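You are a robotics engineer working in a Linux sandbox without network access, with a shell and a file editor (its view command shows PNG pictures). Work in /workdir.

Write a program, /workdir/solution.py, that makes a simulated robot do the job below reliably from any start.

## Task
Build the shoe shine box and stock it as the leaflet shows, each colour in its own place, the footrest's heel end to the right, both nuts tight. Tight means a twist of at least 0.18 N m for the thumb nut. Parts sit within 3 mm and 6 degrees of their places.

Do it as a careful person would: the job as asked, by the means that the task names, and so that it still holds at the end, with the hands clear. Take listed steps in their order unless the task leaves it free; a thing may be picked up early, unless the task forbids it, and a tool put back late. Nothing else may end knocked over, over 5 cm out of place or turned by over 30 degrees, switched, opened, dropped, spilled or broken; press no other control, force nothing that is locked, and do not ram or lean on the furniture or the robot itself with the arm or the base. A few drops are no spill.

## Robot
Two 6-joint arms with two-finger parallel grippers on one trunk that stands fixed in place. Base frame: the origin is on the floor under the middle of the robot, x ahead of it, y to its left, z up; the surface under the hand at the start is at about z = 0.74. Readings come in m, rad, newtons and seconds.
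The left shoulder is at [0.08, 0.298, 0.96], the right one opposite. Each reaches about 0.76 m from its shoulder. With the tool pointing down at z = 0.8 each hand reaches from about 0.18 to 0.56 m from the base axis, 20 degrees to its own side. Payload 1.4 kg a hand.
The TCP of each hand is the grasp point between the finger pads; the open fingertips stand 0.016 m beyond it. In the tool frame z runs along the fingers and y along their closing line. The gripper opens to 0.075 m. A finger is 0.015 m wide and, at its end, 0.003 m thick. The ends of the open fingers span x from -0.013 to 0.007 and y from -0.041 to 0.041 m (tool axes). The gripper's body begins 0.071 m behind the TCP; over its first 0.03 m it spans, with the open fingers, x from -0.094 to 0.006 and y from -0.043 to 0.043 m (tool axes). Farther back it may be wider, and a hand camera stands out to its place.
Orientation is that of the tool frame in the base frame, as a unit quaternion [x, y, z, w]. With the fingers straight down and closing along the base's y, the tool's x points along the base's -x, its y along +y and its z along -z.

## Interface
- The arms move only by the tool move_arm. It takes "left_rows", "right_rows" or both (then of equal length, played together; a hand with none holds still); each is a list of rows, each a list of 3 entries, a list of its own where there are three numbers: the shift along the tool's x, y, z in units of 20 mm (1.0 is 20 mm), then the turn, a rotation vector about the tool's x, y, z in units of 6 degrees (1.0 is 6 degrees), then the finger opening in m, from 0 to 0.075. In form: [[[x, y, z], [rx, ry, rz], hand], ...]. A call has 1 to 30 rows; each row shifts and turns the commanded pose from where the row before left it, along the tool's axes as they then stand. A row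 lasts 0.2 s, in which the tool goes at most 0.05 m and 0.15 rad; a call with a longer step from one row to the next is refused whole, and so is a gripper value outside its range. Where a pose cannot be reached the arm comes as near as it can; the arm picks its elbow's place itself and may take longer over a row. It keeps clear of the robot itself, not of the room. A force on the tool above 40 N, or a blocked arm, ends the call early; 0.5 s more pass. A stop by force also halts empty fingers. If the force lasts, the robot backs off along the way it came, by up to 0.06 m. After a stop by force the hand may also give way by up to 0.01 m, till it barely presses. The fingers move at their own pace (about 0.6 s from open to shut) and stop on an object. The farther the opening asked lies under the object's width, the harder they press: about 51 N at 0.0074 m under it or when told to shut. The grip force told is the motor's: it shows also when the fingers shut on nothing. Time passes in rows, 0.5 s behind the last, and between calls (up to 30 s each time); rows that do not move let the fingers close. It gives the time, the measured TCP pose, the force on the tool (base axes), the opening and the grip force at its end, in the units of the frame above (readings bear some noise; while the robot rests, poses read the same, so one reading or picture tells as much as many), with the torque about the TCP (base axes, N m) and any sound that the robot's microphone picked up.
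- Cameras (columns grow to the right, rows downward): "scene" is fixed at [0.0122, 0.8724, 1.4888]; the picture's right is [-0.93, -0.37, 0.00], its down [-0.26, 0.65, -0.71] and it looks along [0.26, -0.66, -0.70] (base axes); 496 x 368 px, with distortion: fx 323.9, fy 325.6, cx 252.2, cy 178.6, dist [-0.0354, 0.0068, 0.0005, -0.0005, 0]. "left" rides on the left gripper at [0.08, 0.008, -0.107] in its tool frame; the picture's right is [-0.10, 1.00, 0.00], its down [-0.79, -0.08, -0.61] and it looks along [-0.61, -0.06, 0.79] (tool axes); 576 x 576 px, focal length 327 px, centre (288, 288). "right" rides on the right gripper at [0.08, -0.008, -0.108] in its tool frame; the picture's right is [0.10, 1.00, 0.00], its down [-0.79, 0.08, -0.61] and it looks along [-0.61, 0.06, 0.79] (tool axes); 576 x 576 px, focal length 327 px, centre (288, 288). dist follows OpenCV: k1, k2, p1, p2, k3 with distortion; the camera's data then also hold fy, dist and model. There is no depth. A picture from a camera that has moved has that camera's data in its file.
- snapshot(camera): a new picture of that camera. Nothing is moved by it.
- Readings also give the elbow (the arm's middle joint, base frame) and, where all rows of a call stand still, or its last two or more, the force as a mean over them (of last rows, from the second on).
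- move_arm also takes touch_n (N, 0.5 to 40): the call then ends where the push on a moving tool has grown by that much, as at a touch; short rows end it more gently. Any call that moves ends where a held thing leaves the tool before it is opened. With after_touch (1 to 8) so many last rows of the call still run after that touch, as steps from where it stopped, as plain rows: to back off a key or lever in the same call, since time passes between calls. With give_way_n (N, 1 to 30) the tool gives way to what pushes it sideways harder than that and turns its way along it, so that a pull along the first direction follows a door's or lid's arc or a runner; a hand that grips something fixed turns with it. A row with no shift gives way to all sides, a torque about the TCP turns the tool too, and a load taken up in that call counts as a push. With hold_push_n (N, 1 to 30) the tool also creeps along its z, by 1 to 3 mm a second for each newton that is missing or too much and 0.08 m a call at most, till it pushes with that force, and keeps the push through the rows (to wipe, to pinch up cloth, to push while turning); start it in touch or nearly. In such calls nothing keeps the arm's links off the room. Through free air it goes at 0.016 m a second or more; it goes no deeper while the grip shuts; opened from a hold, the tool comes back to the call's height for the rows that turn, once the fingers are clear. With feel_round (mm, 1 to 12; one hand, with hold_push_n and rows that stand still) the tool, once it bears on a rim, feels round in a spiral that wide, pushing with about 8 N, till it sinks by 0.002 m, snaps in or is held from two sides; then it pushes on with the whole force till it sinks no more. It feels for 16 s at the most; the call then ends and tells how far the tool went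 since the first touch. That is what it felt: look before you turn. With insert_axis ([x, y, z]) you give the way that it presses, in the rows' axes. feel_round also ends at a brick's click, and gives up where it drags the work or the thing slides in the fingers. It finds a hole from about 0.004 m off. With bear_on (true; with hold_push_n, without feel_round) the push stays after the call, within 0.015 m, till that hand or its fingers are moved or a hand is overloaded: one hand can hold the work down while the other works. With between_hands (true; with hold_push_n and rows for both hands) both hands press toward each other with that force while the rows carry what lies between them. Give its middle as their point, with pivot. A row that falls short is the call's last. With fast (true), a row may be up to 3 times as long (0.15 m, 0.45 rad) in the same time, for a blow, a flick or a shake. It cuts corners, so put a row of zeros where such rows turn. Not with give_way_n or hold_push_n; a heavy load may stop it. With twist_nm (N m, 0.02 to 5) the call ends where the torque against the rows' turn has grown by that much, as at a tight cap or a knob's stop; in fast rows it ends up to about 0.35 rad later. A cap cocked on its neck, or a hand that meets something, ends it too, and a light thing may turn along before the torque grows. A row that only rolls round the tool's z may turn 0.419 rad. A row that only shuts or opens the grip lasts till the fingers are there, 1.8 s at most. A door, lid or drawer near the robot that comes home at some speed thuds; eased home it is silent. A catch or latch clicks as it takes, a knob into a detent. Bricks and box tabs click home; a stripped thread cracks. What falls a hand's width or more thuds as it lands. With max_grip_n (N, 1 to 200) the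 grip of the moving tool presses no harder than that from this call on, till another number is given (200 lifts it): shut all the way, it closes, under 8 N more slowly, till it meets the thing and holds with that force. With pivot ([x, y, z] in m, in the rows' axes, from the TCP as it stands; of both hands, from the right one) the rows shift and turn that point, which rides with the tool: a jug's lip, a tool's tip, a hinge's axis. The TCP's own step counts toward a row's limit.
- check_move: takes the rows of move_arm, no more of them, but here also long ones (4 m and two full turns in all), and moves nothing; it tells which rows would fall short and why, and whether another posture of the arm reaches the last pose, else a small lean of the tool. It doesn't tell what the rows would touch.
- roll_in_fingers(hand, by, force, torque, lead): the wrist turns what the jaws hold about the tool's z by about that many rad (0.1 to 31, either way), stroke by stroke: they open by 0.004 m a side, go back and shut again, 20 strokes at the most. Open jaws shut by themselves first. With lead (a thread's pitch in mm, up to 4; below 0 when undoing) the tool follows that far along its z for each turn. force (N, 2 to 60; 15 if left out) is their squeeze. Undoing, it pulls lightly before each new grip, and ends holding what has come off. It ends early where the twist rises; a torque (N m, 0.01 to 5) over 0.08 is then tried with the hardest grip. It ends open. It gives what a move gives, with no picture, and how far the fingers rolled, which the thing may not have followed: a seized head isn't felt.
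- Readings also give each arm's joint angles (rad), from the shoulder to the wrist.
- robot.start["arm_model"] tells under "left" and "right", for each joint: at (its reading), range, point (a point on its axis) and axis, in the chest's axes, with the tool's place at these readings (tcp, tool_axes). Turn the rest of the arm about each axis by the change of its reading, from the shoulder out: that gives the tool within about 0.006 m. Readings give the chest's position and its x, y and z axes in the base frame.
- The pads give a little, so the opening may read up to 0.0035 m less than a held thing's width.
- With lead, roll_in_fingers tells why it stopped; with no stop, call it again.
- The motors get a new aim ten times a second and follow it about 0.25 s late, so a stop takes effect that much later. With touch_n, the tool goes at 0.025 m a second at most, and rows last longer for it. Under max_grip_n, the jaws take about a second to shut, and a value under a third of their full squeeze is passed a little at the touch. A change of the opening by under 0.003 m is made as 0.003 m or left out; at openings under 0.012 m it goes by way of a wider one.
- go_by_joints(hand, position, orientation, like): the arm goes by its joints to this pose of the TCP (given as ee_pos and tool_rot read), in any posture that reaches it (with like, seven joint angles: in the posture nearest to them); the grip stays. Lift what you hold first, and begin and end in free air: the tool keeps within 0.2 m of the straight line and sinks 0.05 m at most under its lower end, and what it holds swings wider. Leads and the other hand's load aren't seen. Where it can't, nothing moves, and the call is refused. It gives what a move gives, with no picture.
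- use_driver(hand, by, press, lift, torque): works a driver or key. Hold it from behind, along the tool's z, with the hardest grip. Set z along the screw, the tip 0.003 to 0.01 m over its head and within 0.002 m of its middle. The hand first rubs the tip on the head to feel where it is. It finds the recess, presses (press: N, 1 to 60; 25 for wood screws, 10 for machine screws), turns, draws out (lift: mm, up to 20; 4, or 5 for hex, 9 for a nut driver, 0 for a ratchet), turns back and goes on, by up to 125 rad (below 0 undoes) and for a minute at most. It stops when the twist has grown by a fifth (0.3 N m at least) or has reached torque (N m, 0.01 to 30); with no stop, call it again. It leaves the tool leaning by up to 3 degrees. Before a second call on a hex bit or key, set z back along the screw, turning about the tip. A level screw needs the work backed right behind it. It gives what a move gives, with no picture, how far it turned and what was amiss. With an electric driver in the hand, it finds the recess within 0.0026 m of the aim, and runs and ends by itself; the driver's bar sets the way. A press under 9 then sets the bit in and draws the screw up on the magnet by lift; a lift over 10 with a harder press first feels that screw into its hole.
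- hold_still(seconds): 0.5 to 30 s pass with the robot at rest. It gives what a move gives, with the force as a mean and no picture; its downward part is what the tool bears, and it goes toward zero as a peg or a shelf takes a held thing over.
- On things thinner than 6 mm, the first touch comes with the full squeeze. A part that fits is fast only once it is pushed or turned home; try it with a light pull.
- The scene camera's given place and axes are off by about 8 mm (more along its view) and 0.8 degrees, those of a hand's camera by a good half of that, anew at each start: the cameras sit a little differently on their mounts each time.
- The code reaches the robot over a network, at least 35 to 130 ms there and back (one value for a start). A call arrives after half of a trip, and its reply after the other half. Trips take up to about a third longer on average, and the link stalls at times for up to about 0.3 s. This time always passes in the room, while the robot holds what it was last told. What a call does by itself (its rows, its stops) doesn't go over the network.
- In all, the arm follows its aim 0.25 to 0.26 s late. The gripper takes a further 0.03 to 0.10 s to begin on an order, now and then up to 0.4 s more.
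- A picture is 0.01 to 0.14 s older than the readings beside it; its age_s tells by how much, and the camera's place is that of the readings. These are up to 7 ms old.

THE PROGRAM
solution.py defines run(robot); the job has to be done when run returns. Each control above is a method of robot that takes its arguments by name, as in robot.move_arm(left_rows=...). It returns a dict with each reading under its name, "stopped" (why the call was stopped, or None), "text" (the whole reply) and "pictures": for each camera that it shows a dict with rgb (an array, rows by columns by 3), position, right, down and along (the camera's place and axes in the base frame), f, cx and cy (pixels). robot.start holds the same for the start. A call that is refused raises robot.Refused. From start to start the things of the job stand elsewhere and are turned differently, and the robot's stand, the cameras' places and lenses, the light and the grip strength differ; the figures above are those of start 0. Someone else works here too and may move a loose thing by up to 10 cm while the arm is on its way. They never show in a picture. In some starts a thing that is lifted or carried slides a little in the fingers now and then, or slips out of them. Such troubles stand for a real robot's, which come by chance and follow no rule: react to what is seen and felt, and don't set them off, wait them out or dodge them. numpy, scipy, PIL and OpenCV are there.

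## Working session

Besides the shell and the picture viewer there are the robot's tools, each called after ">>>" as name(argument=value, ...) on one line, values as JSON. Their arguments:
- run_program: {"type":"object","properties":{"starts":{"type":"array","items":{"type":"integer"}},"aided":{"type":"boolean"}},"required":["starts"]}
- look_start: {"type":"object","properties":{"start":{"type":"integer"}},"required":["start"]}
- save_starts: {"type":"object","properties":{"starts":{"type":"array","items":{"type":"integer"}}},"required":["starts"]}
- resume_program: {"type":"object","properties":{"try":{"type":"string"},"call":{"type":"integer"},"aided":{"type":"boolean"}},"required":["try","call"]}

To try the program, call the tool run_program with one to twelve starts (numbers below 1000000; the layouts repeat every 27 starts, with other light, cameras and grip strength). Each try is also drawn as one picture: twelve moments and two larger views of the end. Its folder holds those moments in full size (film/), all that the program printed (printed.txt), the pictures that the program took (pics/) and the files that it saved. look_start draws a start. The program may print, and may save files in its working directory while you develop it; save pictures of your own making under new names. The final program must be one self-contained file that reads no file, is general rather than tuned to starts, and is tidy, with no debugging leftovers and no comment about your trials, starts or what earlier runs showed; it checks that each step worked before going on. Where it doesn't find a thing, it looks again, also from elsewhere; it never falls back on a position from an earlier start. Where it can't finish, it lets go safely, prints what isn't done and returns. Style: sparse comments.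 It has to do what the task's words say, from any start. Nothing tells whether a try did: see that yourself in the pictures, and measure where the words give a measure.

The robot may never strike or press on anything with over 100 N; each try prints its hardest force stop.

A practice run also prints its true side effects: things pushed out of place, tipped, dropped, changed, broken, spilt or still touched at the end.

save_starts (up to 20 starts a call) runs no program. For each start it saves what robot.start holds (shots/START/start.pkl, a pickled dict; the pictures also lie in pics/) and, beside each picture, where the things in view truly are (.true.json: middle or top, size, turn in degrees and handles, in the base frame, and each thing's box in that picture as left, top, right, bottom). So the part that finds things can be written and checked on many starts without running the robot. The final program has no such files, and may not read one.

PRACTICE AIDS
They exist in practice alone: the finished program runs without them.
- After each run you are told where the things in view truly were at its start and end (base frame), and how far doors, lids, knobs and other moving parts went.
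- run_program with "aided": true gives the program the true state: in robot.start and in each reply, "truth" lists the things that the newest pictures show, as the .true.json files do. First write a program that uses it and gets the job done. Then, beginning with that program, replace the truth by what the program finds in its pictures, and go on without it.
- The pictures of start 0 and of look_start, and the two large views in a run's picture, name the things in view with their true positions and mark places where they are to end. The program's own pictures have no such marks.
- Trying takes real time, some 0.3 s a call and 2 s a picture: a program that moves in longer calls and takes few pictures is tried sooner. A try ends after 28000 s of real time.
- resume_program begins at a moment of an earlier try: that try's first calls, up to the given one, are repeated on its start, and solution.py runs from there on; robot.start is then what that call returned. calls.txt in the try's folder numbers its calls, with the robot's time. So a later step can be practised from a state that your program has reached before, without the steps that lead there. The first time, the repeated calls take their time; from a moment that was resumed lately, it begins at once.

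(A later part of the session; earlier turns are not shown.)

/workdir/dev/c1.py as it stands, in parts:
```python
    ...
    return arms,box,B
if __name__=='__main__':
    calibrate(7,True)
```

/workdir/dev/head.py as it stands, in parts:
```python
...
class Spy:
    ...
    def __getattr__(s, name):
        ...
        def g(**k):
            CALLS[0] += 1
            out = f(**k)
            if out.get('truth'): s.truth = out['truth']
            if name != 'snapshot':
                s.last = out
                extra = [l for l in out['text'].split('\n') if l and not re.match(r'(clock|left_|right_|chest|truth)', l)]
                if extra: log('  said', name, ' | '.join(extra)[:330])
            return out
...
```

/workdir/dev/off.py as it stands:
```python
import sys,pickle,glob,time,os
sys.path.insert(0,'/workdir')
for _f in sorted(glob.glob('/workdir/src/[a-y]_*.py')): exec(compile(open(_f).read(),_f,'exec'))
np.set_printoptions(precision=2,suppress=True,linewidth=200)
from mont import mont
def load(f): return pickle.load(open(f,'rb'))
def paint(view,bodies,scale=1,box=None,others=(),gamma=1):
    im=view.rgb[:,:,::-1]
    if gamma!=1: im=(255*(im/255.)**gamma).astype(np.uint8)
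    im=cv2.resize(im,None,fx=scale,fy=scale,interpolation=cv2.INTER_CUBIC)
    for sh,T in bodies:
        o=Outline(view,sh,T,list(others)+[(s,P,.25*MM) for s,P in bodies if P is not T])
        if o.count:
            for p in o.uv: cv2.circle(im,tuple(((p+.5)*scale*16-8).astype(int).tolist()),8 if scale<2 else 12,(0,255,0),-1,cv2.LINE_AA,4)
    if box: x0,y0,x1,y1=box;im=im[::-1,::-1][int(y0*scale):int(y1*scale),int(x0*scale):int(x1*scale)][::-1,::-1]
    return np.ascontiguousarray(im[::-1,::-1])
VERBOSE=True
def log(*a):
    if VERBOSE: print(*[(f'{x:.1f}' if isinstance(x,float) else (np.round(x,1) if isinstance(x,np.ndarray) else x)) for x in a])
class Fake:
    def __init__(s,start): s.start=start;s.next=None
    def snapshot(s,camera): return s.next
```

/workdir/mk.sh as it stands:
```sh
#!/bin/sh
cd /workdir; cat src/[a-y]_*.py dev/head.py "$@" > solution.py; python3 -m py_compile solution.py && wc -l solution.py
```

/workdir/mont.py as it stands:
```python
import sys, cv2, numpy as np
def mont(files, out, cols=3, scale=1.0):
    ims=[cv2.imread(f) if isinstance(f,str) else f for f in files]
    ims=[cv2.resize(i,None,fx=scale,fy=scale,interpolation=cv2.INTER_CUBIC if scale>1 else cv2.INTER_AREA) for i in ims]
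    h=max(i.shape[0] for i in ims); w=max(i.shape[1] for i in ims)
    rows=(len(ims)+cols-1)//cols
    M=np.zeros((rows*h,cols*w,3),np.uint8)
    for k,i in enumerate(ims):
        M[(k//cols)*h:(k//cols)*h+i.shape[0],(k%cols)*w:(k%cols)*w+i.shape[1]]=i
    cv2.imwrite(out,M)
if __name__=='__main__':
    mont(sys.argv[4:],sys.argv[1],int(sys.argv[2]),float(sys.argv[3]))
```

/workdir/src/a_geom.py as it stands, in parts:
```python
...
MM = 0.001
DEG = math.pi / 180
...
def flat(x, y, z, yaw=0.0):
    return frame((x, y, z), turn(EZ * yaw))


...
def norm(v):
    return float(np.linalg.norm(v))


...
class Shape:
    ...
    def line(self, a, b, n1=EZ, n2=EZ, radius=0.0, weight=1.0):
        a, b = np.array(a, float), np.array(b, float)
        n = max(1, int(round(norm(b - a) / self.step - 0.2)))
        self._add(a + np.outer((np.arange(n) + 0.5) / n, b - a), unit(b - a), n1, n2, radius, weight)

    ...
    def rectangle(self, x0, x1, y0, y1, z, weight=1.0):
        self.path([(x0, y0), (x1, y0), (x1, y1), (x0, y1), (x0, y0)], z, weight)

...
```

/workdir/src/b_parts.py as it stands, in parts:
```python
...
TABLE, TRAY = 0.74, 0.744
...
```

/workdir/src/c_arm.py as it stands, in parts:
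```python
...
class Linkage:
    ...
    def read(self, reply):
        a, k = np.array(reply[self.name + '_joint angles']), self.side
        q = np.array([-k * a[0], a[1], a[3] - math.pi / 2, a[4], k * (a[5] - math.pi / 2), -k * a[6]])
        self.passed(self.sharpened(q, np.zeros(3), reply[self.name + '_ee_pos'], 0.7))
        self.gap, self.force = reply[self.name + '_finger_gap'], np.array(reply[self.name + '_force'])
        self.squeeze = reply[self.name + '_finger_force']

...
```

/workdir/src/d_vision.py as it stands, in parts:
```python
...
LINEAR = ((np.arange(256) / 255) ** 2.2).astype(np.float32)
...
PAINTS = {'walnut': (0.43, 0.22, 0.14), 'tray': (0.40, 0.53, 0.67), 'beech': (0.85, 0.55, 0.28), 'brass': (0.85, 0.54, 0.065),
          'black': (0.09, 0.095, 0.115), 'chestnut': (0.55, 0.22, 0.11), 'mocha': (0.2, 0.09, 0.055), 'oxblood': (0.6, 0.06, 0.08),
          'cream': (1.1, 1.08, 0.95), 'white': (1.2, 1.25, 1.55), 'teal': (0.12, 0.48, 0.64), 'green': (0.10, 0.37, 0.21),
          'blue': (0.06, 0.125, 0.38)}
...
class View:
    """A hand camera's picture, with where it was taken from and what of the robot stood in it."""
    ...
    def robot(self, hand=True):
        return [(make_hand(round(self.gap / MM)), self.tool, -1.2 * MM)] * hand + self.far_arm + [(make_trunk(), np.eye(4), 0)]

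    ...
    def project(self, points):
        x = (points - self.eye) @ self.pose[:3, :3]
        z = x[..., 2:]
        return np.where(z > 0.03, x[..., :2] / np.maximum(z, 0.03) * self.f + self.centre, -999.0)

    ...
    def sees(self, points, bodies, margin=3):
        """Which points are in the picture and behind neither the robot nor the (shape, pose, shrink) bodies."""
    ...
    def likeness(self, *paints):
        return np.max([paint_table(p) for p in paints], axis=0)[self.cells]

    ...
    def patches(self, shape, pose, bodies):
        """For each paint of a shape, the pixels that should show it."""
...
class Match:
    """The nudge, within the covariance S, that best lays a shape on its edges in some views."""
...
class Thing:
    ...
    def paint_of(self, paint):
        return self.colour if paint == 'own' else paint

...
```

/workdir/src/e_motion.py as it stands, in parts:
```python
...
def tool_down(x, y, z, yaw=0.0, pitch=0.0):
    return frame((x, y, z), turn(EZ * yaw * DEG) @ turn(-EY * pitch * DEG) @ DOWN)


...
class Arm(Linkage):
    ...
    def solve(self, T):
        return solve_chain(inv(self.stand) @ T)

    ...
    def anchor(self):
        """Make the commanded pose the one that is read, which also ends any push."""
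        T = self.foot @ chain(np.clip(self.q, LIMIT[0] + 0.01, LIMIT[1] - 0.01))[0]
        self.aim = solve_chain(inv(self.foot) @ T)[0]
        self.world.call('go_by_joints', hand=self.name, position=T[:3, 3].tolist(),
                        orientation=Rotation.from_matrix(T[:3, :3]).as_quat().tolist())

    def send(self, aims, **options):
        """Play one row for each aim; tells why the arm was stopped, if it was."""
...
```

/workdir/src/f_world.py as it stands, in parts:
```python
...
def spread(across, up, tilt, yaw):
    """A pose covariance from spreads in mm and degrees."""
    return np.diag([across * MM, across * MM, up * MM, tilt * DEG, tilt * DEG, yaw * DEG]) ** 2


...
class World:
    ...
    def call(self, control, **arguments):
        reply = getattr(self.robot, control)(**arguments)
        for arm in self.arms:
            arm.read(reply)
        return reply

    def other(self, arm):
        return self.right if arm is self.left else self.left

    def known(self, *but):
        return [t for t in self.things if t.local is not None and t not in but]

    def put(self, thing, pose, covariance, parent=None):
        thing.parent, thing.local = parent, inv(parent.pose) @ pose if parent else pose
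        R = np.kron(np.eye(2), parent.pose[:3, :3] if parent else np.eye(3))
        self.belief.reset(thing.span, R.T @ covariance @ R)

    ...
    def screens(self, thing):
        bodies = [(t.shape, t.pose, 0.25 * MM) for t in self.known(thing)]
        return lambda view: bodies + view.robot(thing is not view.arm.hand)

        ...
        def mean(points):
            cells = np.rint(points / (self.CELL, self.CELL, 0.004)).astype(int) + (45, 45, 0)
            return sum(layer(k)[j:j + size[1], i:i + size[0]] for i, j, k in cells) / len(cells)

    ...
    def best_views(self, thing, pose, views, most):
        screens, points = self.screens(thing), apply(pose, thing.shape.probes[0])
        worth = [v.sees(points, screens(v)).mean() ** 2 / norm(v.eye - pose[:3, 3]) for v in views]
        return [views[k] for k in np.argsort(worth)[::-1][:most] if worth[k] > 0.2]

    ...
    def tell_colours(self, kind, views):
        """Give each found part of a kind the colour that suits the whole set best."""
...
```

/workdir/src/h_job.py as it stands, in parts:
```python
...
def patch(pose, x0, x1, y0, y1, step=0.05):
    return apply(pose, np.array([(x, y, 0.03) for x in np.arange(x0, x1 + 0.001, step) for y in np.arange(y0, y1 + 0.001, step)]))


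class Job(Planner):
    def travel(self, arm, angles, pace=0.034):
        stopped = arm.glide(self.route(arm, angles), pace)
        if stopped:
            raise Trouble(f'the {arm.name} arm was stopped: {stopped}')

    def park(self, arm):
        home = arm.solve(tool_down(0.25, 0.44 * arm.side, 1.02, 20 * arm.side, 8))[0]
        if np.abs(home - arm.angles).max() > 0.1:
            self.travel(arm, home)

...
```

```bash
cd /workdir && for n in 7 0 25 26; do grep -E "box (left|right)|\] tray|leaflet|saved|said" runs/010_start$n/log.txt | head -24 | cut -c1-200; grep -c track runs/010_start$n/log.txt; done; grep -E "\] +(go|fine|still)" runs/010_start7/log.txt | head -46
```

```text
[3]   said move_arm right joints allow a turn about the tool's z of: [2.443, -1.92]
[4]   said move_arm left joints allow a turn about the tool's z of: [3.491, -0.873]
[6]   said move_arm left joints allow a turn about the tool's z of: [0.873, -3.491]
[8]   said move_arm left joints allow a turn about the tool's z of: [0.175, -4.014]
[10]   said move_arm left joints allow a turn about the tool's z of: [0.349, -3.84]
[12]   said move_arm left joints allow a turn about the tool's z of: [1.92, -2.443]
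[13]   said move_arm right joints allow a turn about the tool's z of: [2.443, -2.443]
[15]   said move_arm right joints allow a turn about the tool's z of: [0.524, -3.665]
[17]   said move_arm right joints allow a turn about the tool's z of: [4.014, -0.175]
[19]   said move_arm right joints allow a turn about the tool's z of: [3.665, -0.175]
[20] box left q 0.41 n 750 [577.7 -51.1 760.4] -96.2
[20] box left q 0.36 n 750 [576.2 -16.1 773.8] -105.5
[20] box left q 0.41 n 747 [573.8 -56.4 757.9] 85.0
[20] box right q 0.55 n 752 [489.  -29.3 719.7] -94.3
[20] box right q 0.34 n 753 [527.8 -18.  758.5] 130.8
[20] box right q 0.36 n 746 [517.6 -13.1 736.2] -67.7
[20] box left q 0.41 n 750 [577.7 -51.1 760.4] -96.2
[20] box left q 0.36 n 750 [576.2 -16.1 773.8] -105.5
[20] box left q 0.41 n 747 [573.8 -56.4 757.9] 85.0
[20] box left q 0.38 n 749 [499.5  23.8 767. ] 51.5
[20] box left q 0.40 n 750 [531.6   2.7 753.9] 45.2
[20] box left q 0.37 n 752 [503.5  15.5 739.8] -130.3
[20] box left q 0.52 n 676 [490.5  16.1 713. ] 88.0
[20] box left q 0.85 n 655 [492.3   9.6 709.5] -92.0
86
[3]   said move_arm right joints allow a turn about the tool's z of: [2.443, -1.92]
[4]   said move_arm left joints allow a turn about the tool's z of: [2.443, -2.443]
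[6]   said move_arm left joints allow a turn about the tool's z of: [3.665, -0.524]
[8]   said move_arm left joints allow a turn about the tool's z of: [0.175, -4.014]
[10]   said move_arm left joints allow a turn about the tool's z of: [0.349, -4.014]
[12]   said move_arm left joints allow a turn about the tool's z of: [1.92, -2.443]
[13]   said move_arm right joints allow a turn about the tool's z of: [2.443, -2.443]
[15]   said move_arm right joints allow a turn about the tool's z of: [0.524, -3.665]
[17]   said move_arm right joints allow a turn about the tool's z of: [4.014, -0.175]
[19]   said move_arm right joints allow a turn about the tool's z of: [4.014, -0.349]
[20] box left q 0.36 n 752 [422.9 198.5 762. ] -94.9
[20] box left q 0.40 n 753 [475.8 193.9 762.7] -118.2
[20] box left q 0.40 n 710 [384.5 189.9 771.8] 92.6
[20] box right q 0.31 n 698 [381.7 116.4 772. ] -111.1
[20] box right q 0.39 n 735 [469.  153.1 760.1] 13.9
[20] box right q 0.29 n 733 [423.2 164.8 738.7] -118.2
[20] box left q 0.36 n 752 [422.9 198.5 762. ] -94.9
[20] box left q 0.40 n 753 [475.8 193.9 762.7] -118.2
[20] box left q 0.40 n 710 [384.5 189.9 771.8] 92.6
[20] box left q 0.35 n 750 [446.3 197.3 744.1] -125.1
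[20] box left q 0.40 n 752 [484.4 114.5 758.9] -7.5
[20] box left q 0.94 n 697 [371.8 187.6 733.3] -75.4
[20] tray q 0.66 n 59 [285.4 500.  738.9] 15.3
[20] tray q 0.40 n 219 [384.8 417.4 740. ] -21.1
85
[3]   said move_arm right joints allow a turn about the tool's z of: [2.443, -1.92]
[4]   said move_arm left joints allow a turn about the tool's z of: [2.443, -2.443]
[6]   said move_arm left joints allow a turn about the tool's z of: [3.665, -0.524]
[8]   said move_arm left joints allow a turn about the tool's z of: [0.175, -4.014]
[10]   said move_arm left joints allow a turn about the tool's z of: [0.349, -4.014]
[12]   said move_arm left joints allow a turn about the tool's z of: [1.92, -2.443]
[13]   said move_arm right joints allow a turn about the tool's z of: [2.443, -2.443]
[15]   said move_arm right joints allow a turn about the tool's z of: [0.524, -3.665]
[17]   said move_arm right joints allow a turn about the tool's z of: [4.014, -0.175]
[19]   said move_arm right joints allow a turn about the tool's z of: [4.014, -0.349]
[20] box left q 0.42 n 677 [ 494.1 -169.2  771. ] 46.5
[20] box left q 0.55 n 752 [ 524.7 -164.3  715.2] -162.3
[20] box left q 0.54 n 749 [ 499.6 -133.7  736.3] 7.5
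[20] box right q 0.46 n 758 [ 460.5 -152.5  746.1] -161.2
[20] box right q 0.94 n 759 [ 471.3 -141.9  735.9] 19.3
[20] box right q 0.28 n 753 [ 498.7 -165.6  731.5] 174.3
[20] tray q 0.73 n 396 [558.  173.5 739.8] -17.6
[20] tray q 0.58 n 403 [508.4 189.3 739.3] -17.5
[20] tray q 0.53 n 398 [545.8 141.  741.4] -17.6
[20] tray q 0.65 n 214 [ 391.2 -482.9  736.7] -14.9
[20] tray q 0.52 n 228 [ 492.5 -408.9  742.2] 19.4
[20] tray q 0.31 n 232 [ 434.2 -331.6  740.6] -14.3
[20] leaflet q 0.77 n 656 [249.7 -28.6   2.4] [ 0.  -1.3  1.1]
[21]   said move_arm right joints allow a turn about the tool's z of: [3.316, -1.047]
84
[3]   said move_arm right joints allow a turn about the tool's z of: [2.443, -1.92]
[4]   said move_arm left joints allow a turn about the tool's z of: [1.571, -3.142]
[6]   said move_arm left joints allow a turn about the tool's z of: [3.665, -0.524]
[8]   said move_arm left joints allow a turn about the tool's z of: [0.175, -4.014]
[10]   said move_arm left joints allow a turn about the tool's z of: [0.349, -1.571]
[12]   said move_arm left joints allow a turn about the tool's z of: [1.92, -2.443]
[13]   said move_arm right joints allow a turn about the tool's z of: [2.443, -2.443]
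[15]   said move_arm right joints allow a turn about the tool's z of: [0.524, -3.665]
[17]   said move_arm right joints allow a turn about the tool's z of: [4.014, -0.175]
[19]   said move_arm right joints allow a turn about the tool's z of: [3.665, -0.175]
[20] box left q 0.52 n 751 [ 480.2 -125.4  745.9] -100.7
[20] box left q 0.87 n 751 [ 480.4 -124.8  746.1] 79.4
[20] box left q 0.38 n 749 [ 462.6 -231.8  740.1] 82.5
[20] tray q 0.61 n 392 [525.6 215.  736.3] -3.1
[20] tray q 0.45 n 388 [469.6 217.9 736.1] -3.1
[20] tray q 0.39 n 355 [521.3 145.  738.2] -3.2
[20] tray q 0.53 n 271 [ 467.  -460.3  740.1] -5.1
[20] tray q 0.50 n 305 [ 524.9 -467.4  739.8] -5.8
[20] tray q 0.46 n 314 [ 482.6 -560.   740.4] -5.1
[20] leaflet q 0.71 n 730 [231.9 -50.9   2.9] [ 0.1 -1.1  3.9]
[21]   said move_arm right joints allow a turn about the tool's z of: [3.665, -0.524]
[23]   said move_arm right joints allow a turn about the tool's z of: [0.698, -3.491]
[25]   said move_arm right joints allow a turn about the tool's z of: [2.094, -2.094]
[27]   said move_arm right joints allow a turn about the tool's z of: [1.047, -0.349]
84
[39] go [ 1.3  0.2 -1.7  6.3 -3.4  1. ] [ -9.7 -11.  -12.   -3.5  -3.9 -10.8   6.9  15.7   5.6   4.7   8.4   6.7]
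[40]   fine 0 [-1.6  2.3 -1.2  1.3  8.2 -4. ]
[41]   fine 0 [ 0.  -0.5  3.1 -3.9 -4.1  0.8]
[42]   fine 0 [ 0.6 -0.4  1.5 -3.9 -4.7 -2. ]
[43]   fine (1.5, 0, 0) [ 0.2  0.4 -1.1  0.2  1.7  0.5]
[44]   fine 0 [-0.1  0.5 -0.2  0.9  1.1  0.1]
[45]   fine (0, 1, 0) [ 1.  -0.4  1.8 -3.5 -4.4 -1.8]
[46]   fine 0 [ 0.6  0.   1.8 -3.1 -2.6  0.6]
[47]   fine (0, 0, -10) [ 0.7  0.1  2.5 -2.6 -1.8  1.3]
[48]   fine 0 [-0.2 -1.9 -1.5  2.8 -1.4 -3. ]
[49]   still [ 0.2 -1.7 -1.8  2.4 -1.8 -2. ]
[50] go [-1.6  0.8 -4.7 -0.2  8.2  0.6] [ -7.9 -16.7  -9.1  -1.4  -5.7  -3.6   8.7  15.4   0.5   1.6   5.1  10. ]
[51]   fine 0 [-0.3  0.7 -0.7 -0.9 -0.7  4.2]
[52]   fine 0 [-0.5 -0.1  0.2 -0.6  1.4  1.7]
[53]   fine 0 [-0.3  0.3  0.1  0.   0.9 -0.6]
[54]   fine (1.5, 0, 0) [ 0.9 -0.3 -1.4  0.3  0.1 -0.5]
[55]   fine 0 [-0.2 -0.2 -1.6  0.3  0.4 -0.5]
[56]   fine (0, 1, 0) [-0.2  0.   1.4  1.5  0.7 -0.4]
[57]   fine 0 [ 0.2 -0.1  0.5  0.7 -1.4  1.4]
[58]   fine (0, 0, -10) [-0.4  0.1  0.8 -3.6 -0.  -1.1]
[59]   fine 0 [ 0.2 -0.6 -1.  -2.1  4.8 -2.8]
[60]   still [ 0.2 -0.5 -1.1 -2.1  5.2 -2.6]
[61] go [-0.3  1.  -1.6  3.1 -4.6  3.1] [ -9.  -15.   -6.3  -6.2  -8.3  -4.   10.1  12.3   7.4   7.1   5.6  10.2]
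[62]   fine 0 [-0.   0.2  1.4  3.  -4.4 -0.2]
[63]   fine 0 [ 0.9 -0.2  0.5 -0.7 -3.6 -1.8]
[64]   fine 0 [-0.8  0.4 -1.2 -0.4  4.   1.3]
[65]   fine (1.5, 0, 0) [ 1.5  0.7 -0.9  3.4 -3.9  2.7]
[66]   fine 0 [-0.9  0.2 -0.6  1.6  6.3  0.3]
[67]   fine (0, 1, 0) [-0.  -0.5  0.2 -1.8  0.1  2.3]
[68]   fine 0 [ 0.2 -0.1  0.3 -1.2 -1.3  1.2]
[69]   fine (0, 0, -10) [ 1.5 -0.1  0.6  4.8 -4.4 -3.6]
[70]   fine 0 [ 1.1  0.4  0.  -3.8 -1.7  4.5]
[71]   still [ 1.   0.3  0.2 -3.9 -2.1  4.3]
[72] go [-0.6 -0.3  1.  -5.9 -3.2 -0.4] [ -7.4 -24.7  -8.1  -7.7  -9.8  -3.7  10.4  18.8   8.    5.    2.8   7.9]
[73]   fine 0 [-0.3  0.1 -1.1  2.7  1.6  3.1]
[74]   fine 0 [  2.1  -0.4   5.6  -4.2 -14.    1.7]
[75]   fine 0 [ 1.2 -1.   0.5 -0.7 -3.1 -2.9]
[76]   fine (1.5, 0, 0) [ 0.   0.4 -4.9  3.1  8.   1.2]
[77]   fine 0 [ 0.3 -0.8  1.2 -1.4 -3.9 -1.1]
[78]   fine (0, 1, 0) [-1.2 -0.5  1.4  1.1  1.1 -0.9]
[79]   fine 0 [ 1.1 -0.1  0.6 -2.1 -4.3  2.1]
[80]   fine (0, 0, -10) [ 1.1 -0.8 -0.3 -1.6 -3.6 -0.8]
[81]   fine 0 [-0.1  0.3 -0.4  0.2  0.8  0.6]
[82]   still [-0.2  0.2 -0.6  0.1  1.1  0.2]
[83] go [ 0.3 -0.1  0.8  0.8 -5.8 -2.6] [ -7.2 -22.3  -9.8  -4.8  -8.5  -4.6   6.7  17.7   1.6   4.    6.7   4.3]
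[84]   fine 0 [-0.2  0.7 -3.2  8.8  8.9 -0.7]
```

```bash
cd /workdir && sed -i "s/re.match(r'(clock|left_|right_|chest|truth)', l)/re.match(r'(clock|left_|right_|chest|truth|\\\\w+ joints allow)', l)/" dev/head.py && cat > dev/x2.py <<'E'
def run(robot):
    job = Job(Spy(robot)); rec = []
    for arm in job.arms: arm.anchor()
    for arm in job.arms:
        job.park(job.other(arm))
        q = arm.solve(tool_down(.44, arm.side * .08, .93, -60 * arm.side, 12))[0]
        job.travel(arm, q); arm.anchor(); base = arm.aim.copy()
        def note(tag):
            r = job.robot.last; rec.append((arm.name, tag, arm.aim - base, arm.q - base, np.array(r[arm.name + '_joint angles']), np.array(r[arm.name + '_ee_pos']), np.array(r[arm.name + '_force']), r['clock']))
        ramp = list(range(0, 40, 2)) + list(range(40, -40, -2)) + list(range(-40, 1, 2))
        for k in ramp: arm.send([base + k * MM]); note('ramp')
        for k in (20, 0, -20, 0, 40, 0, -40, 0):
            arm.send([base + k * MM]); note('step')
            for i in range(2): job.call('hold_still', seconds=.5); note('wait')
    pickle.dump(rec, open('rec.pkl', 'wb'))
E
./mk.sh dev/x2.py
```

```text
1596 solution.py
```

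>>> run_program(starts=[7])

```text
start 7: the program ran to its end; ended at 192 s after 218 calls; force stops 0; side effects: none; picture: runs/011_start7/film.png
truly, at the start (base frame, m): shine box middle [0.506, -0.013, 0.76], turned -90.0 degrees; long divider middle [0.517, 0.439, 0.761], turned 176.0 degrees; short divider middle [0.439, 0.399, 0.761], turned -94.0 degrees; upright middle [0.54, 0.343, 0.814], turned -94.0 degrees; short divider middle [0.589, 0.39, 0.761], turned -94.0 degrees; upright middle [0.625, 0.337, 0.814], turned -94.0 degrees; footrest middle [0.486, 0.251, 0.767], turned 0.0 degrees; cream jar middle [0.302, -0.357, 0.767], turned 4.0 degrees; cream jar middle [0.34, -0.221, 0.767], turned -115.0 degrees; cream jar middle [0.303, -0.428, 0.767], turned -90.0 degrees; cream jar middle [0.327, -0.29, 0.767], turned -65.0 degrees; dauber middle [0.247, -0.362, 0.785], turned 80.0 degrees; dauber middle [0.271, -0.23, 0.783], turned 122.0 degrees; shine brush middle [0.409, -0.34, 0.768], turned -10.0 degrees; shine brush middle [0.424, -0.253, 0.768], turned -10.0 degrees; lace box middle [0.516, -0.359, 0.776], turned -10.0 degrees
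truly, at the end (base frame, m): shine box middle [0.506, -0.013, 0.76], turned -90.0 degrees; long divider middle [0.517, 0.439, 0.761], turned 176.0 degrees; short divider middle [0.439, 0.399, 0.761], turned -94.0 degrees; upright middle [0.54, 0.343, 0.814], turned -94.0 degrees; short divider middle [0.589, 0.39, 0.761], turned -94.0 degrees; upright middle [0.625, 0.337, 0.814], turned -94.0 degrees; footrest middle [0.486, 0.251, 0.767], turned 0.0 degrees; cream jar middle [0.34, -0.221, 0.767], turned -115.0 degrees; dauber middle [0.271, -0.23, 0.783], turned 122.0 degrees; shine brush middle [0.394, -0.427, 0.768], turned -10.0 degrees; shine brush middle [0.424, -0.253, 0.768], turned -10.0 degrees; lace box middle [0.516, -0.359, 0.776], turned -10.0 degrees; wipes box middle [0.7, -0.29, 0.772], turned 71.0 degrees; cleaner flask middle [0.501, -0.446, 0.785], turned -10.0 degrees; thumb nut middle [0.461, 0.348, 0.75], turned 86.0 degrees; thumb nut middle [0.413, 0.358, 0.75], turned -103.0 degrees
```

```bash
cd /workdir && cat > plot.py <<'E'
import cv2,numpy as np
COL=[(255,0,0),(0,0,255),(0,160,0),(0,160,200),(200,0,200),(0,0,0)]
def plot(series,title='',w=500,h=300,grid=None):
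    im=np.full((h,w,3),255,np.uint8);X=np.concatenate([np.asarray(s[0],float) for s in series]);Y=np.concatenate([np.asarray(s[1],float) for s in series])
    x0,x1,y0,y1=X.min(),X.max()+1e-9,Y.min(),Y.max()+1e-9
    f=lambda x,y:(int(35+(x-x0)/(x1-x0)*(w-45)),int(h-20-(y-y0)/(y1-y0)*(h-40)))
    g=grid or 10**np.floor(np.log10((y1-y0)/2))
    for y in np.arange(np.ceil(y0/g)*g,y1,g): cv2.line(im,f(x0,y),f(x1,y),(220,220,220));cv2.putText(im,f'{y:.3g}',(0,f(0,y)[1]+4),0,.35,(0,0,0))
    for (x,y),c in zip(series,COL*3):
        p=[f(a,b) for a,b in zip(x,y)];cv2.polylines(im,[np.array(p)],False,c,1,cv2.LINE_AA)
        for q in p: cv2.circle(im,q,1,c,-1)
    cv2.putText(im,f'{title} x {x0:.3g}..{x1:.3g}',(40,12),0,.45,(0,0,0));return im
E
python3 - <<'E'
import pickle,numpy as np,glob
from plot import plot
from mont import mont
rec=pickle.load(open(sorted(glob.glob('/workdir/runs/*/rec.pkl'))[-1],'rb'));ims=[]
for j in range(6):
    s=[]
    for h in('left','right'):
        r=[x for x in rec if x[0]==h];s.append((range(len(r)),[(x[2][j]-x[3][j])*1e3 for x in r]))
    ims.append(plot(s,f'j{j+1} aim-read',750,270,5))
mont(ims,'/workdir/tmp/a.png',2,1)
E
```

```text
(no output)
```

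View /workdir/tmp/a.png

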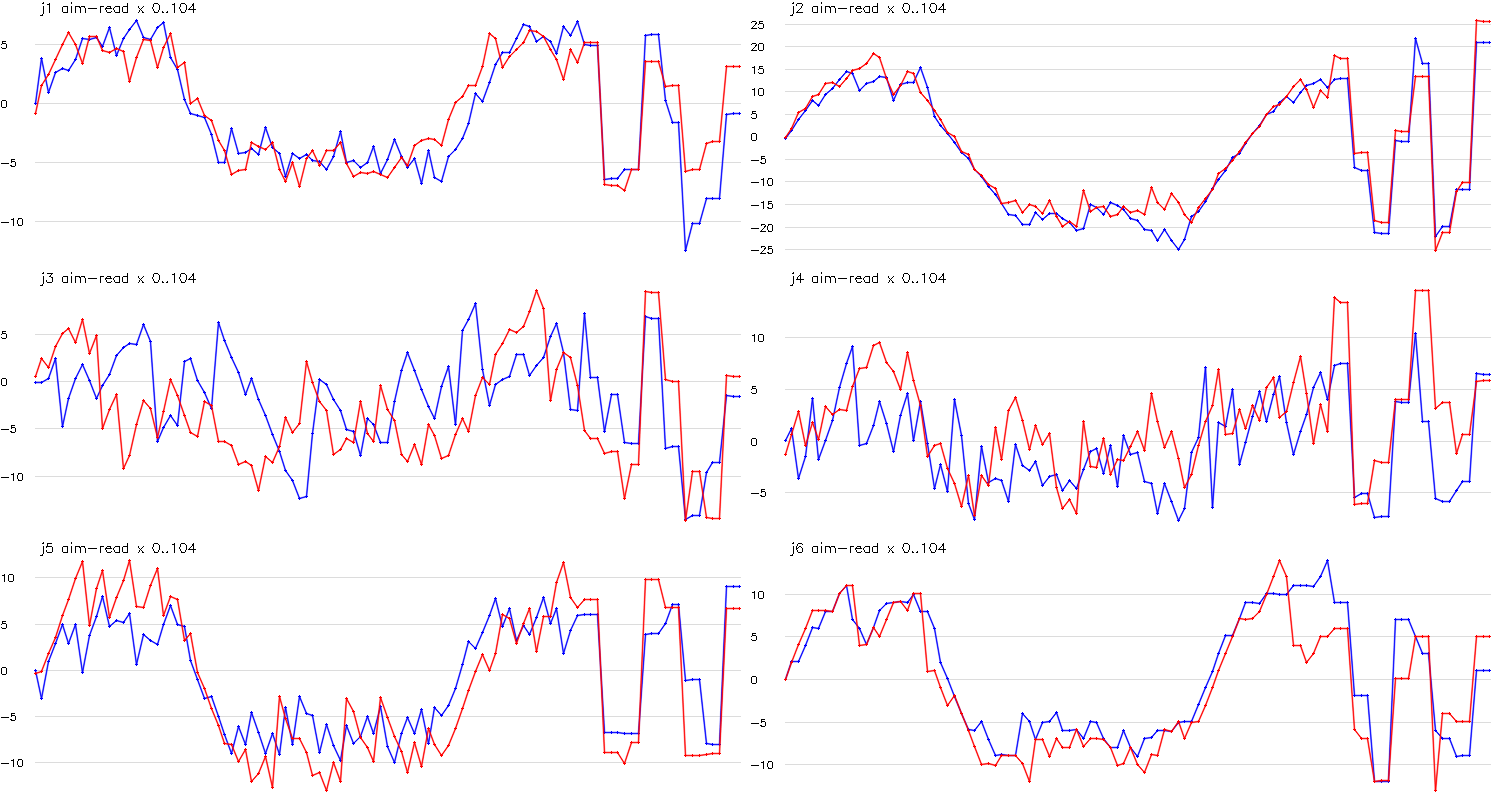

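```bash
cd /workdir && export OMP_NUM_THREADS=1 OPENBLAS_NUM_THREADS=1 && cat >> dev/off.py <<'E'
class _U(pickle.Unpickler):
    def persistent_load(s,k): return None if k=='robot' else globals()[k]
def _fat(s,d): s.__dict__.update(d);s.light=cv2.GaussianBlur(LINEAR[s.rgb],(0,0),.7)
View.__setstate__=_fat
def restore(path): return _U(open(path,'rb')).load()[1]
def last(n,name): return sorted(glob.glob(f'/workdir/runs/*_start{n}/{name}'))[-1]
E
python3 - <<'E'
exec(open('/workdir/dev/off.py').read())
job,views,truth=restore(last(0,'survey.pk'))
mont([paint(v,[]) for v in views],'/workdir/tmp/a.png',4,.65)
E
```

```text
(no output)
```

View /workdir/tmp/a.png

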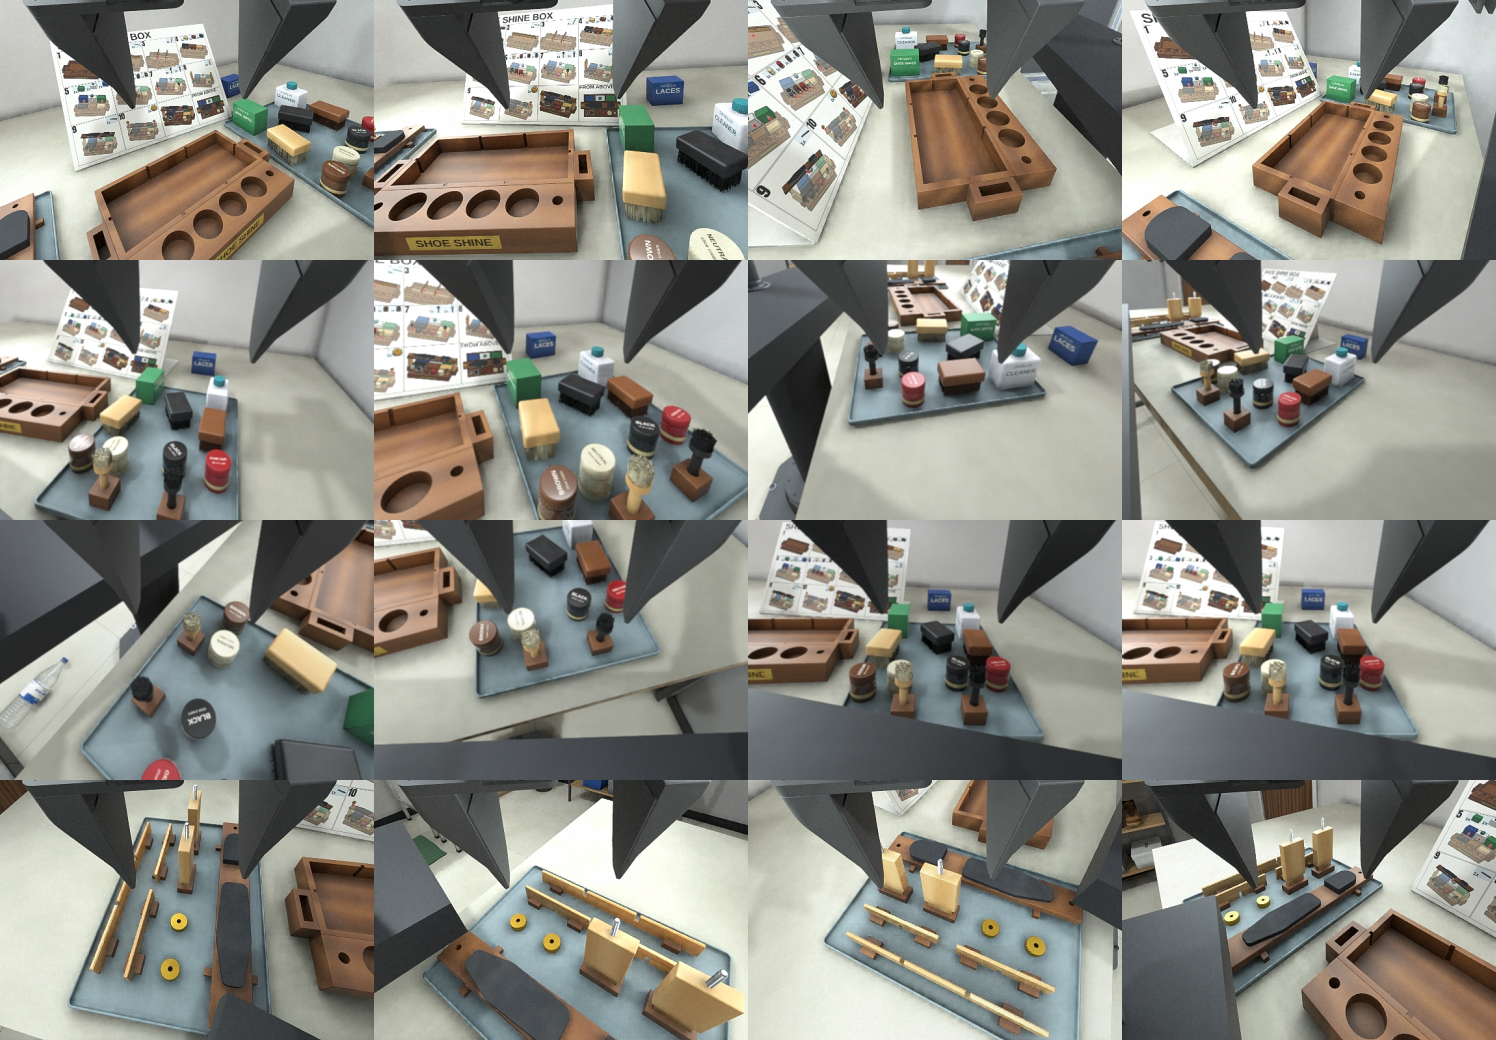

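```bash
cd /workdir && export OMP_NUM_THREADS=1 OPENBLAS_NUM_THREADS=1 && python3 - <<'E'
exec(open('/workdir/dev/off.py').read())
PAINTS['table']=(1,1,1)
ims=[]
for n,i in((0,0),(7,12),(25,8),(26,13),(26,9)):
    job,views,truth=restore(last(n,'survey.pk'));v=views[i];print(v.arm.white)
    ims.append(paint(v,[]))
    for ps in(('walnut','beech','tray'),('black','table','mocha'),('brass','cream','white')):
        ims.append((np.dstack([v.likeness(p) for p in ps])[::-1,::-1,::-1]*255).astype(np.uint8))
mont(ims,'/workdir/tmp/a.png',4,.62)
E
```

```text
[0.66 0.67 0.6 ]
[0.47 0.41 0.3 ]
[0.46 0.38 0.32]
[0.43 0.39 0.31]
[0.45 0.41 0.33]
```

View /workdir/tmp/a.png

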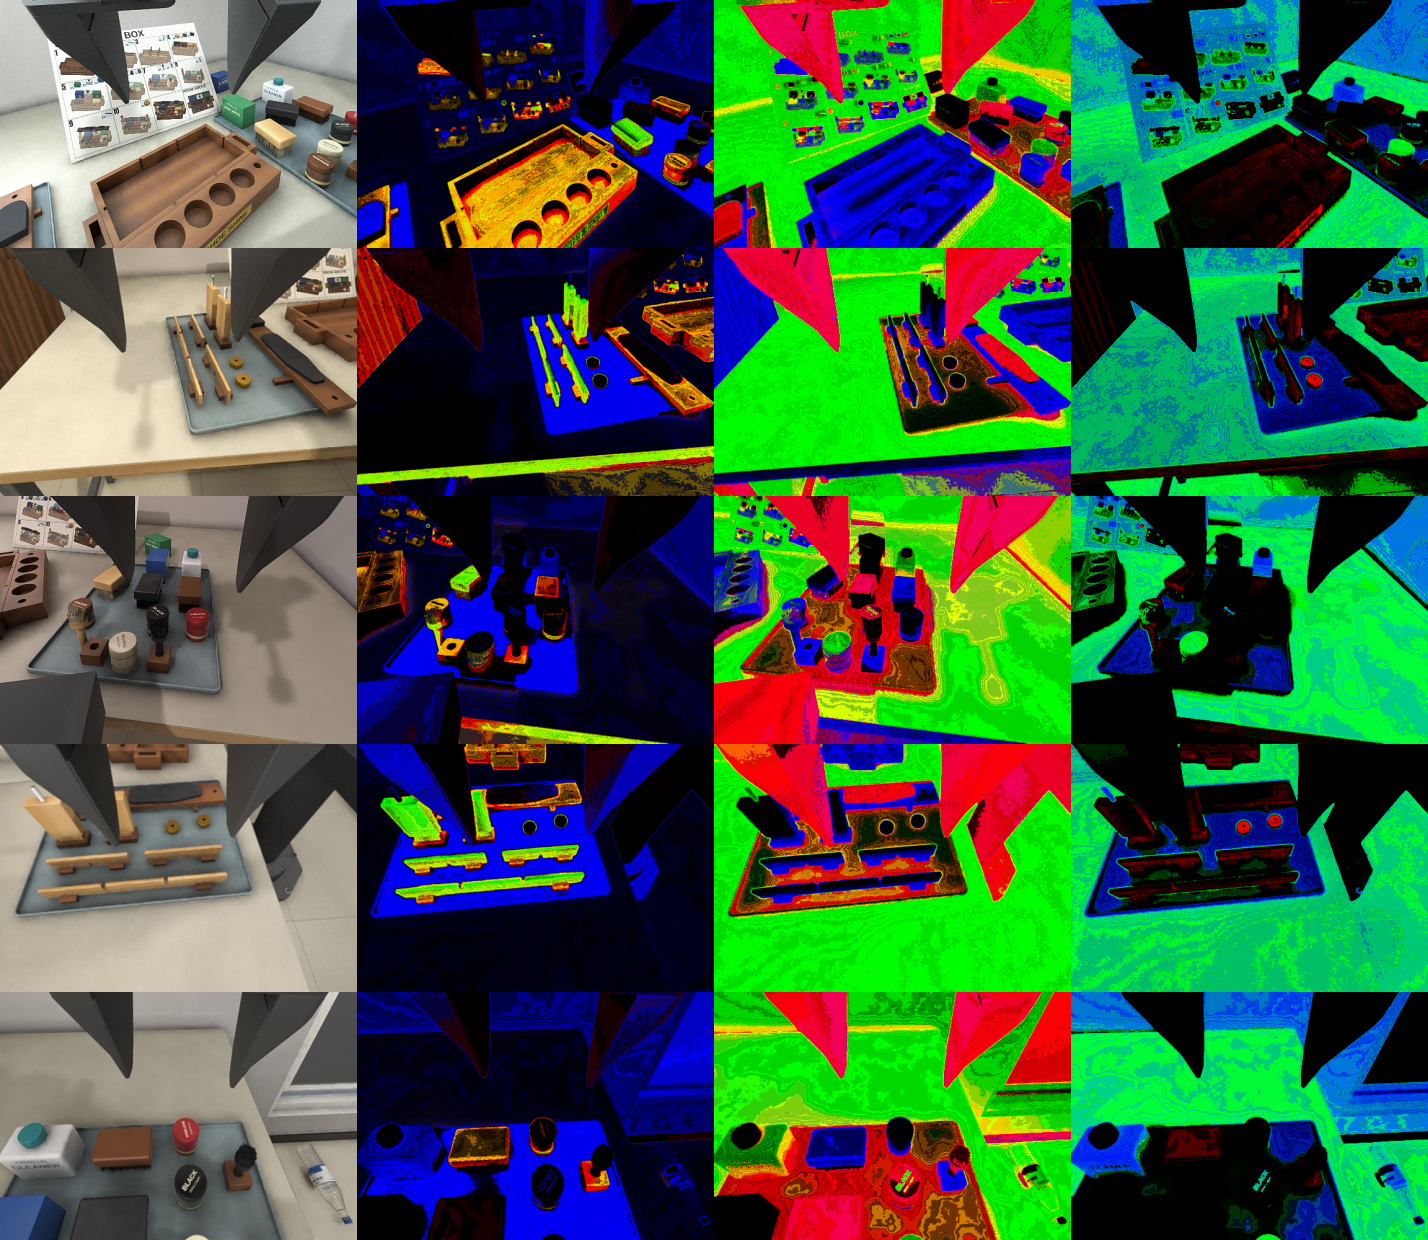

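```bash
cd /workdir && export OMP_NUM_THREADS=1 OPENBLAS_NUM_THREADS=1 && cat > dev/lab.py <<'E'
exec(open('/workdir/dev/off.py').read())
VERBOSE=False
KIND={'shine brush':'brush','cream jar':'jar','lace box':'blue carton','wipes box':'green carton','cleaner flask':'flask','thumb nut':'nut'}
def labelled(n):
    job,views,truth=restore(last(n,'survey.pk'));seen=[];out=[]
    for t in truth.values():
        k=KIND.get(t['name'],t['name']);p=[p for p in job.parts if k in(p.kind,p.name) and p.local is None]
        if not p or any(norm(np.array(t['centre'])-c)<.005 for c in seen): continue
        seen.append(np.array(t['centre']));p=p[0];yaw=t['yaw']*DEG+(np.pi/2 if p.kind=='short divider' else 0)
        T=flat(*t['centre'][:2],t['foot_top_z'][0],0 if p.folds==24 else yaw);job.put(p,T,spread(1,1,1,1))
    for p in job.parts:
        if p.local is None: print('no truth',p.name);continue
        m=Match(job.best_views(p,p.pose,views,5),p.shape,p.pose,spread(4,2,1,0 if p.folds==24 else 1.5),job.screens(p));out.append(f'{p.kind[:4]} {m.quality:.2f}');p.local=m.pose
    print(n,*out)
    for k in('brush','jar','dauber'): job.tell_colours(k,views)
    return job,views
if __name__=='__main__':
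  for n in map(int,sys.argv[1:]):
    job,views=labelled(n);D={}
    for v in views:
        for t in job.known():
            for p,px in v.patches(t.shape,t.pose,[(s,P,-1*MM) for s,P,_ in job.screens(t)(v)]): D.setdefault(t.paint_of(p),[]).append(v.light[px]/v.arm.white)
        P=patch(job.aisle,-.17,.25,-.55,.55,.012);P[:,2]=TABLE;P=P[v.sees(P,[(s,P,-3*MM) for s,P,_ in job.screens(None)(v)])];u=v.project(P).astype(int);D.setdefault('table',[]).append(v.light[u[:,1],u[:,0]]/v.arm.white)
    pickle.dump(({k:np.vstack(x) for k,x in D.items()},[(p.name,p.kind,p.colour,p.pose) for p in job.parts if p.local is not None],[t.pose for t in [job.box]+job.trays]),open(f'/workdir/tmp/lab{n}.pkl','wb'))
E
(python3 dev/lab.py 7 0 & python3 dev/lab.py 25 26; wait); cat > dev/lab2.py <<'E'
exec(open('/workdir/dev/off.py').read())
def feat(c):
    l=np.log(c+.015);return np.stack([l.mean(-1),l[...,0]-l[...,2],l[...,1]-(l[...,0]+l[...,2])/2],-1)
Ds=[load(f)[0] for f in sorted(glob.glob('/workdir/tmp/lab*.pkl'))];ims=[];rng=np.random.default_rng(0)
from plot import COL
for k in Ds[0]:
    im=np.full((200,360,3),255,np.uint8)
    for D,c in zip(Ds,COL*5):
        f=feat(D[k]);f=f[rng.integers(len(f),size=900)]
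        for j in(1,2):
            x=np.clip(90+180*(j-1)+f[:,j]*(32 if j==1 else 70),0,359).astype(int);y=np.clip(45-f[:,0]*35,0,199).astype(int);im[y,x]=c
    for x in(90,270): cv2.line(im,(x,0),(x,200),(200,200,200))
    cv2.line(im,(0,45),(360,45),(200,200,200));cv2.putText(im,k,(2,12),0,.5,(0,0,0));cv2.rectangle(im,(0,0),(359,199),(0,0,0));ims.append(im)
mont(ims,'/workdir/tmp/a.png',4,1)
E
python3 dev/lab2.py
```

```text
no truth flask
no truth green carton
no truth nut
no truth nut
7 foot 0.74 brus 0.68 brus 0.78 brus 0.66 cart 0.83 jar 0.55 jar 0.74 jar 0.61 jar 0.76 upri 0.72 upri 0.81 long 0.69 shor 0.74 shor 0.83 daub 0.48 daub 0.73
no truth flask
no truth blue carton
no truth green carton
no truth nut
no truth nut
0 foot 0.77 brus 0.78 brus 0.75 brus 0.77 jar 0.66 jar 0.71 jar 0.76 jar 0.74 upri 0.78 upri 0.78 long 0.79 shor 0.82 shor 0.83 daub 0.67 daub 0.74
no truth flask
no truth blue carton
no truth green carton
no truth nut
no truth nut
25 foot 0.71 brus 0.71 brus 0.64 brus 0.80 jar 0.63 jar 0.79 jar 0.64 jar 0.63 upri 0.69 upri 0.64 long 0.70 shor 0.66 shor 0.75 daub 0.51 daub 0.73
no truth flask
no truth blue carton
no truth green carton
no truth nut
no truth nut
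26 foot 0.76 brus 0.66 brus 0.74 brus 0.78 jar 0.65 jar 0.72 jar 0.67 jar 0.78 upri 0.70 upri 0.76 long 0.77 shor 0.76 shor 0.82 daub 0.69 daub 0.73
```

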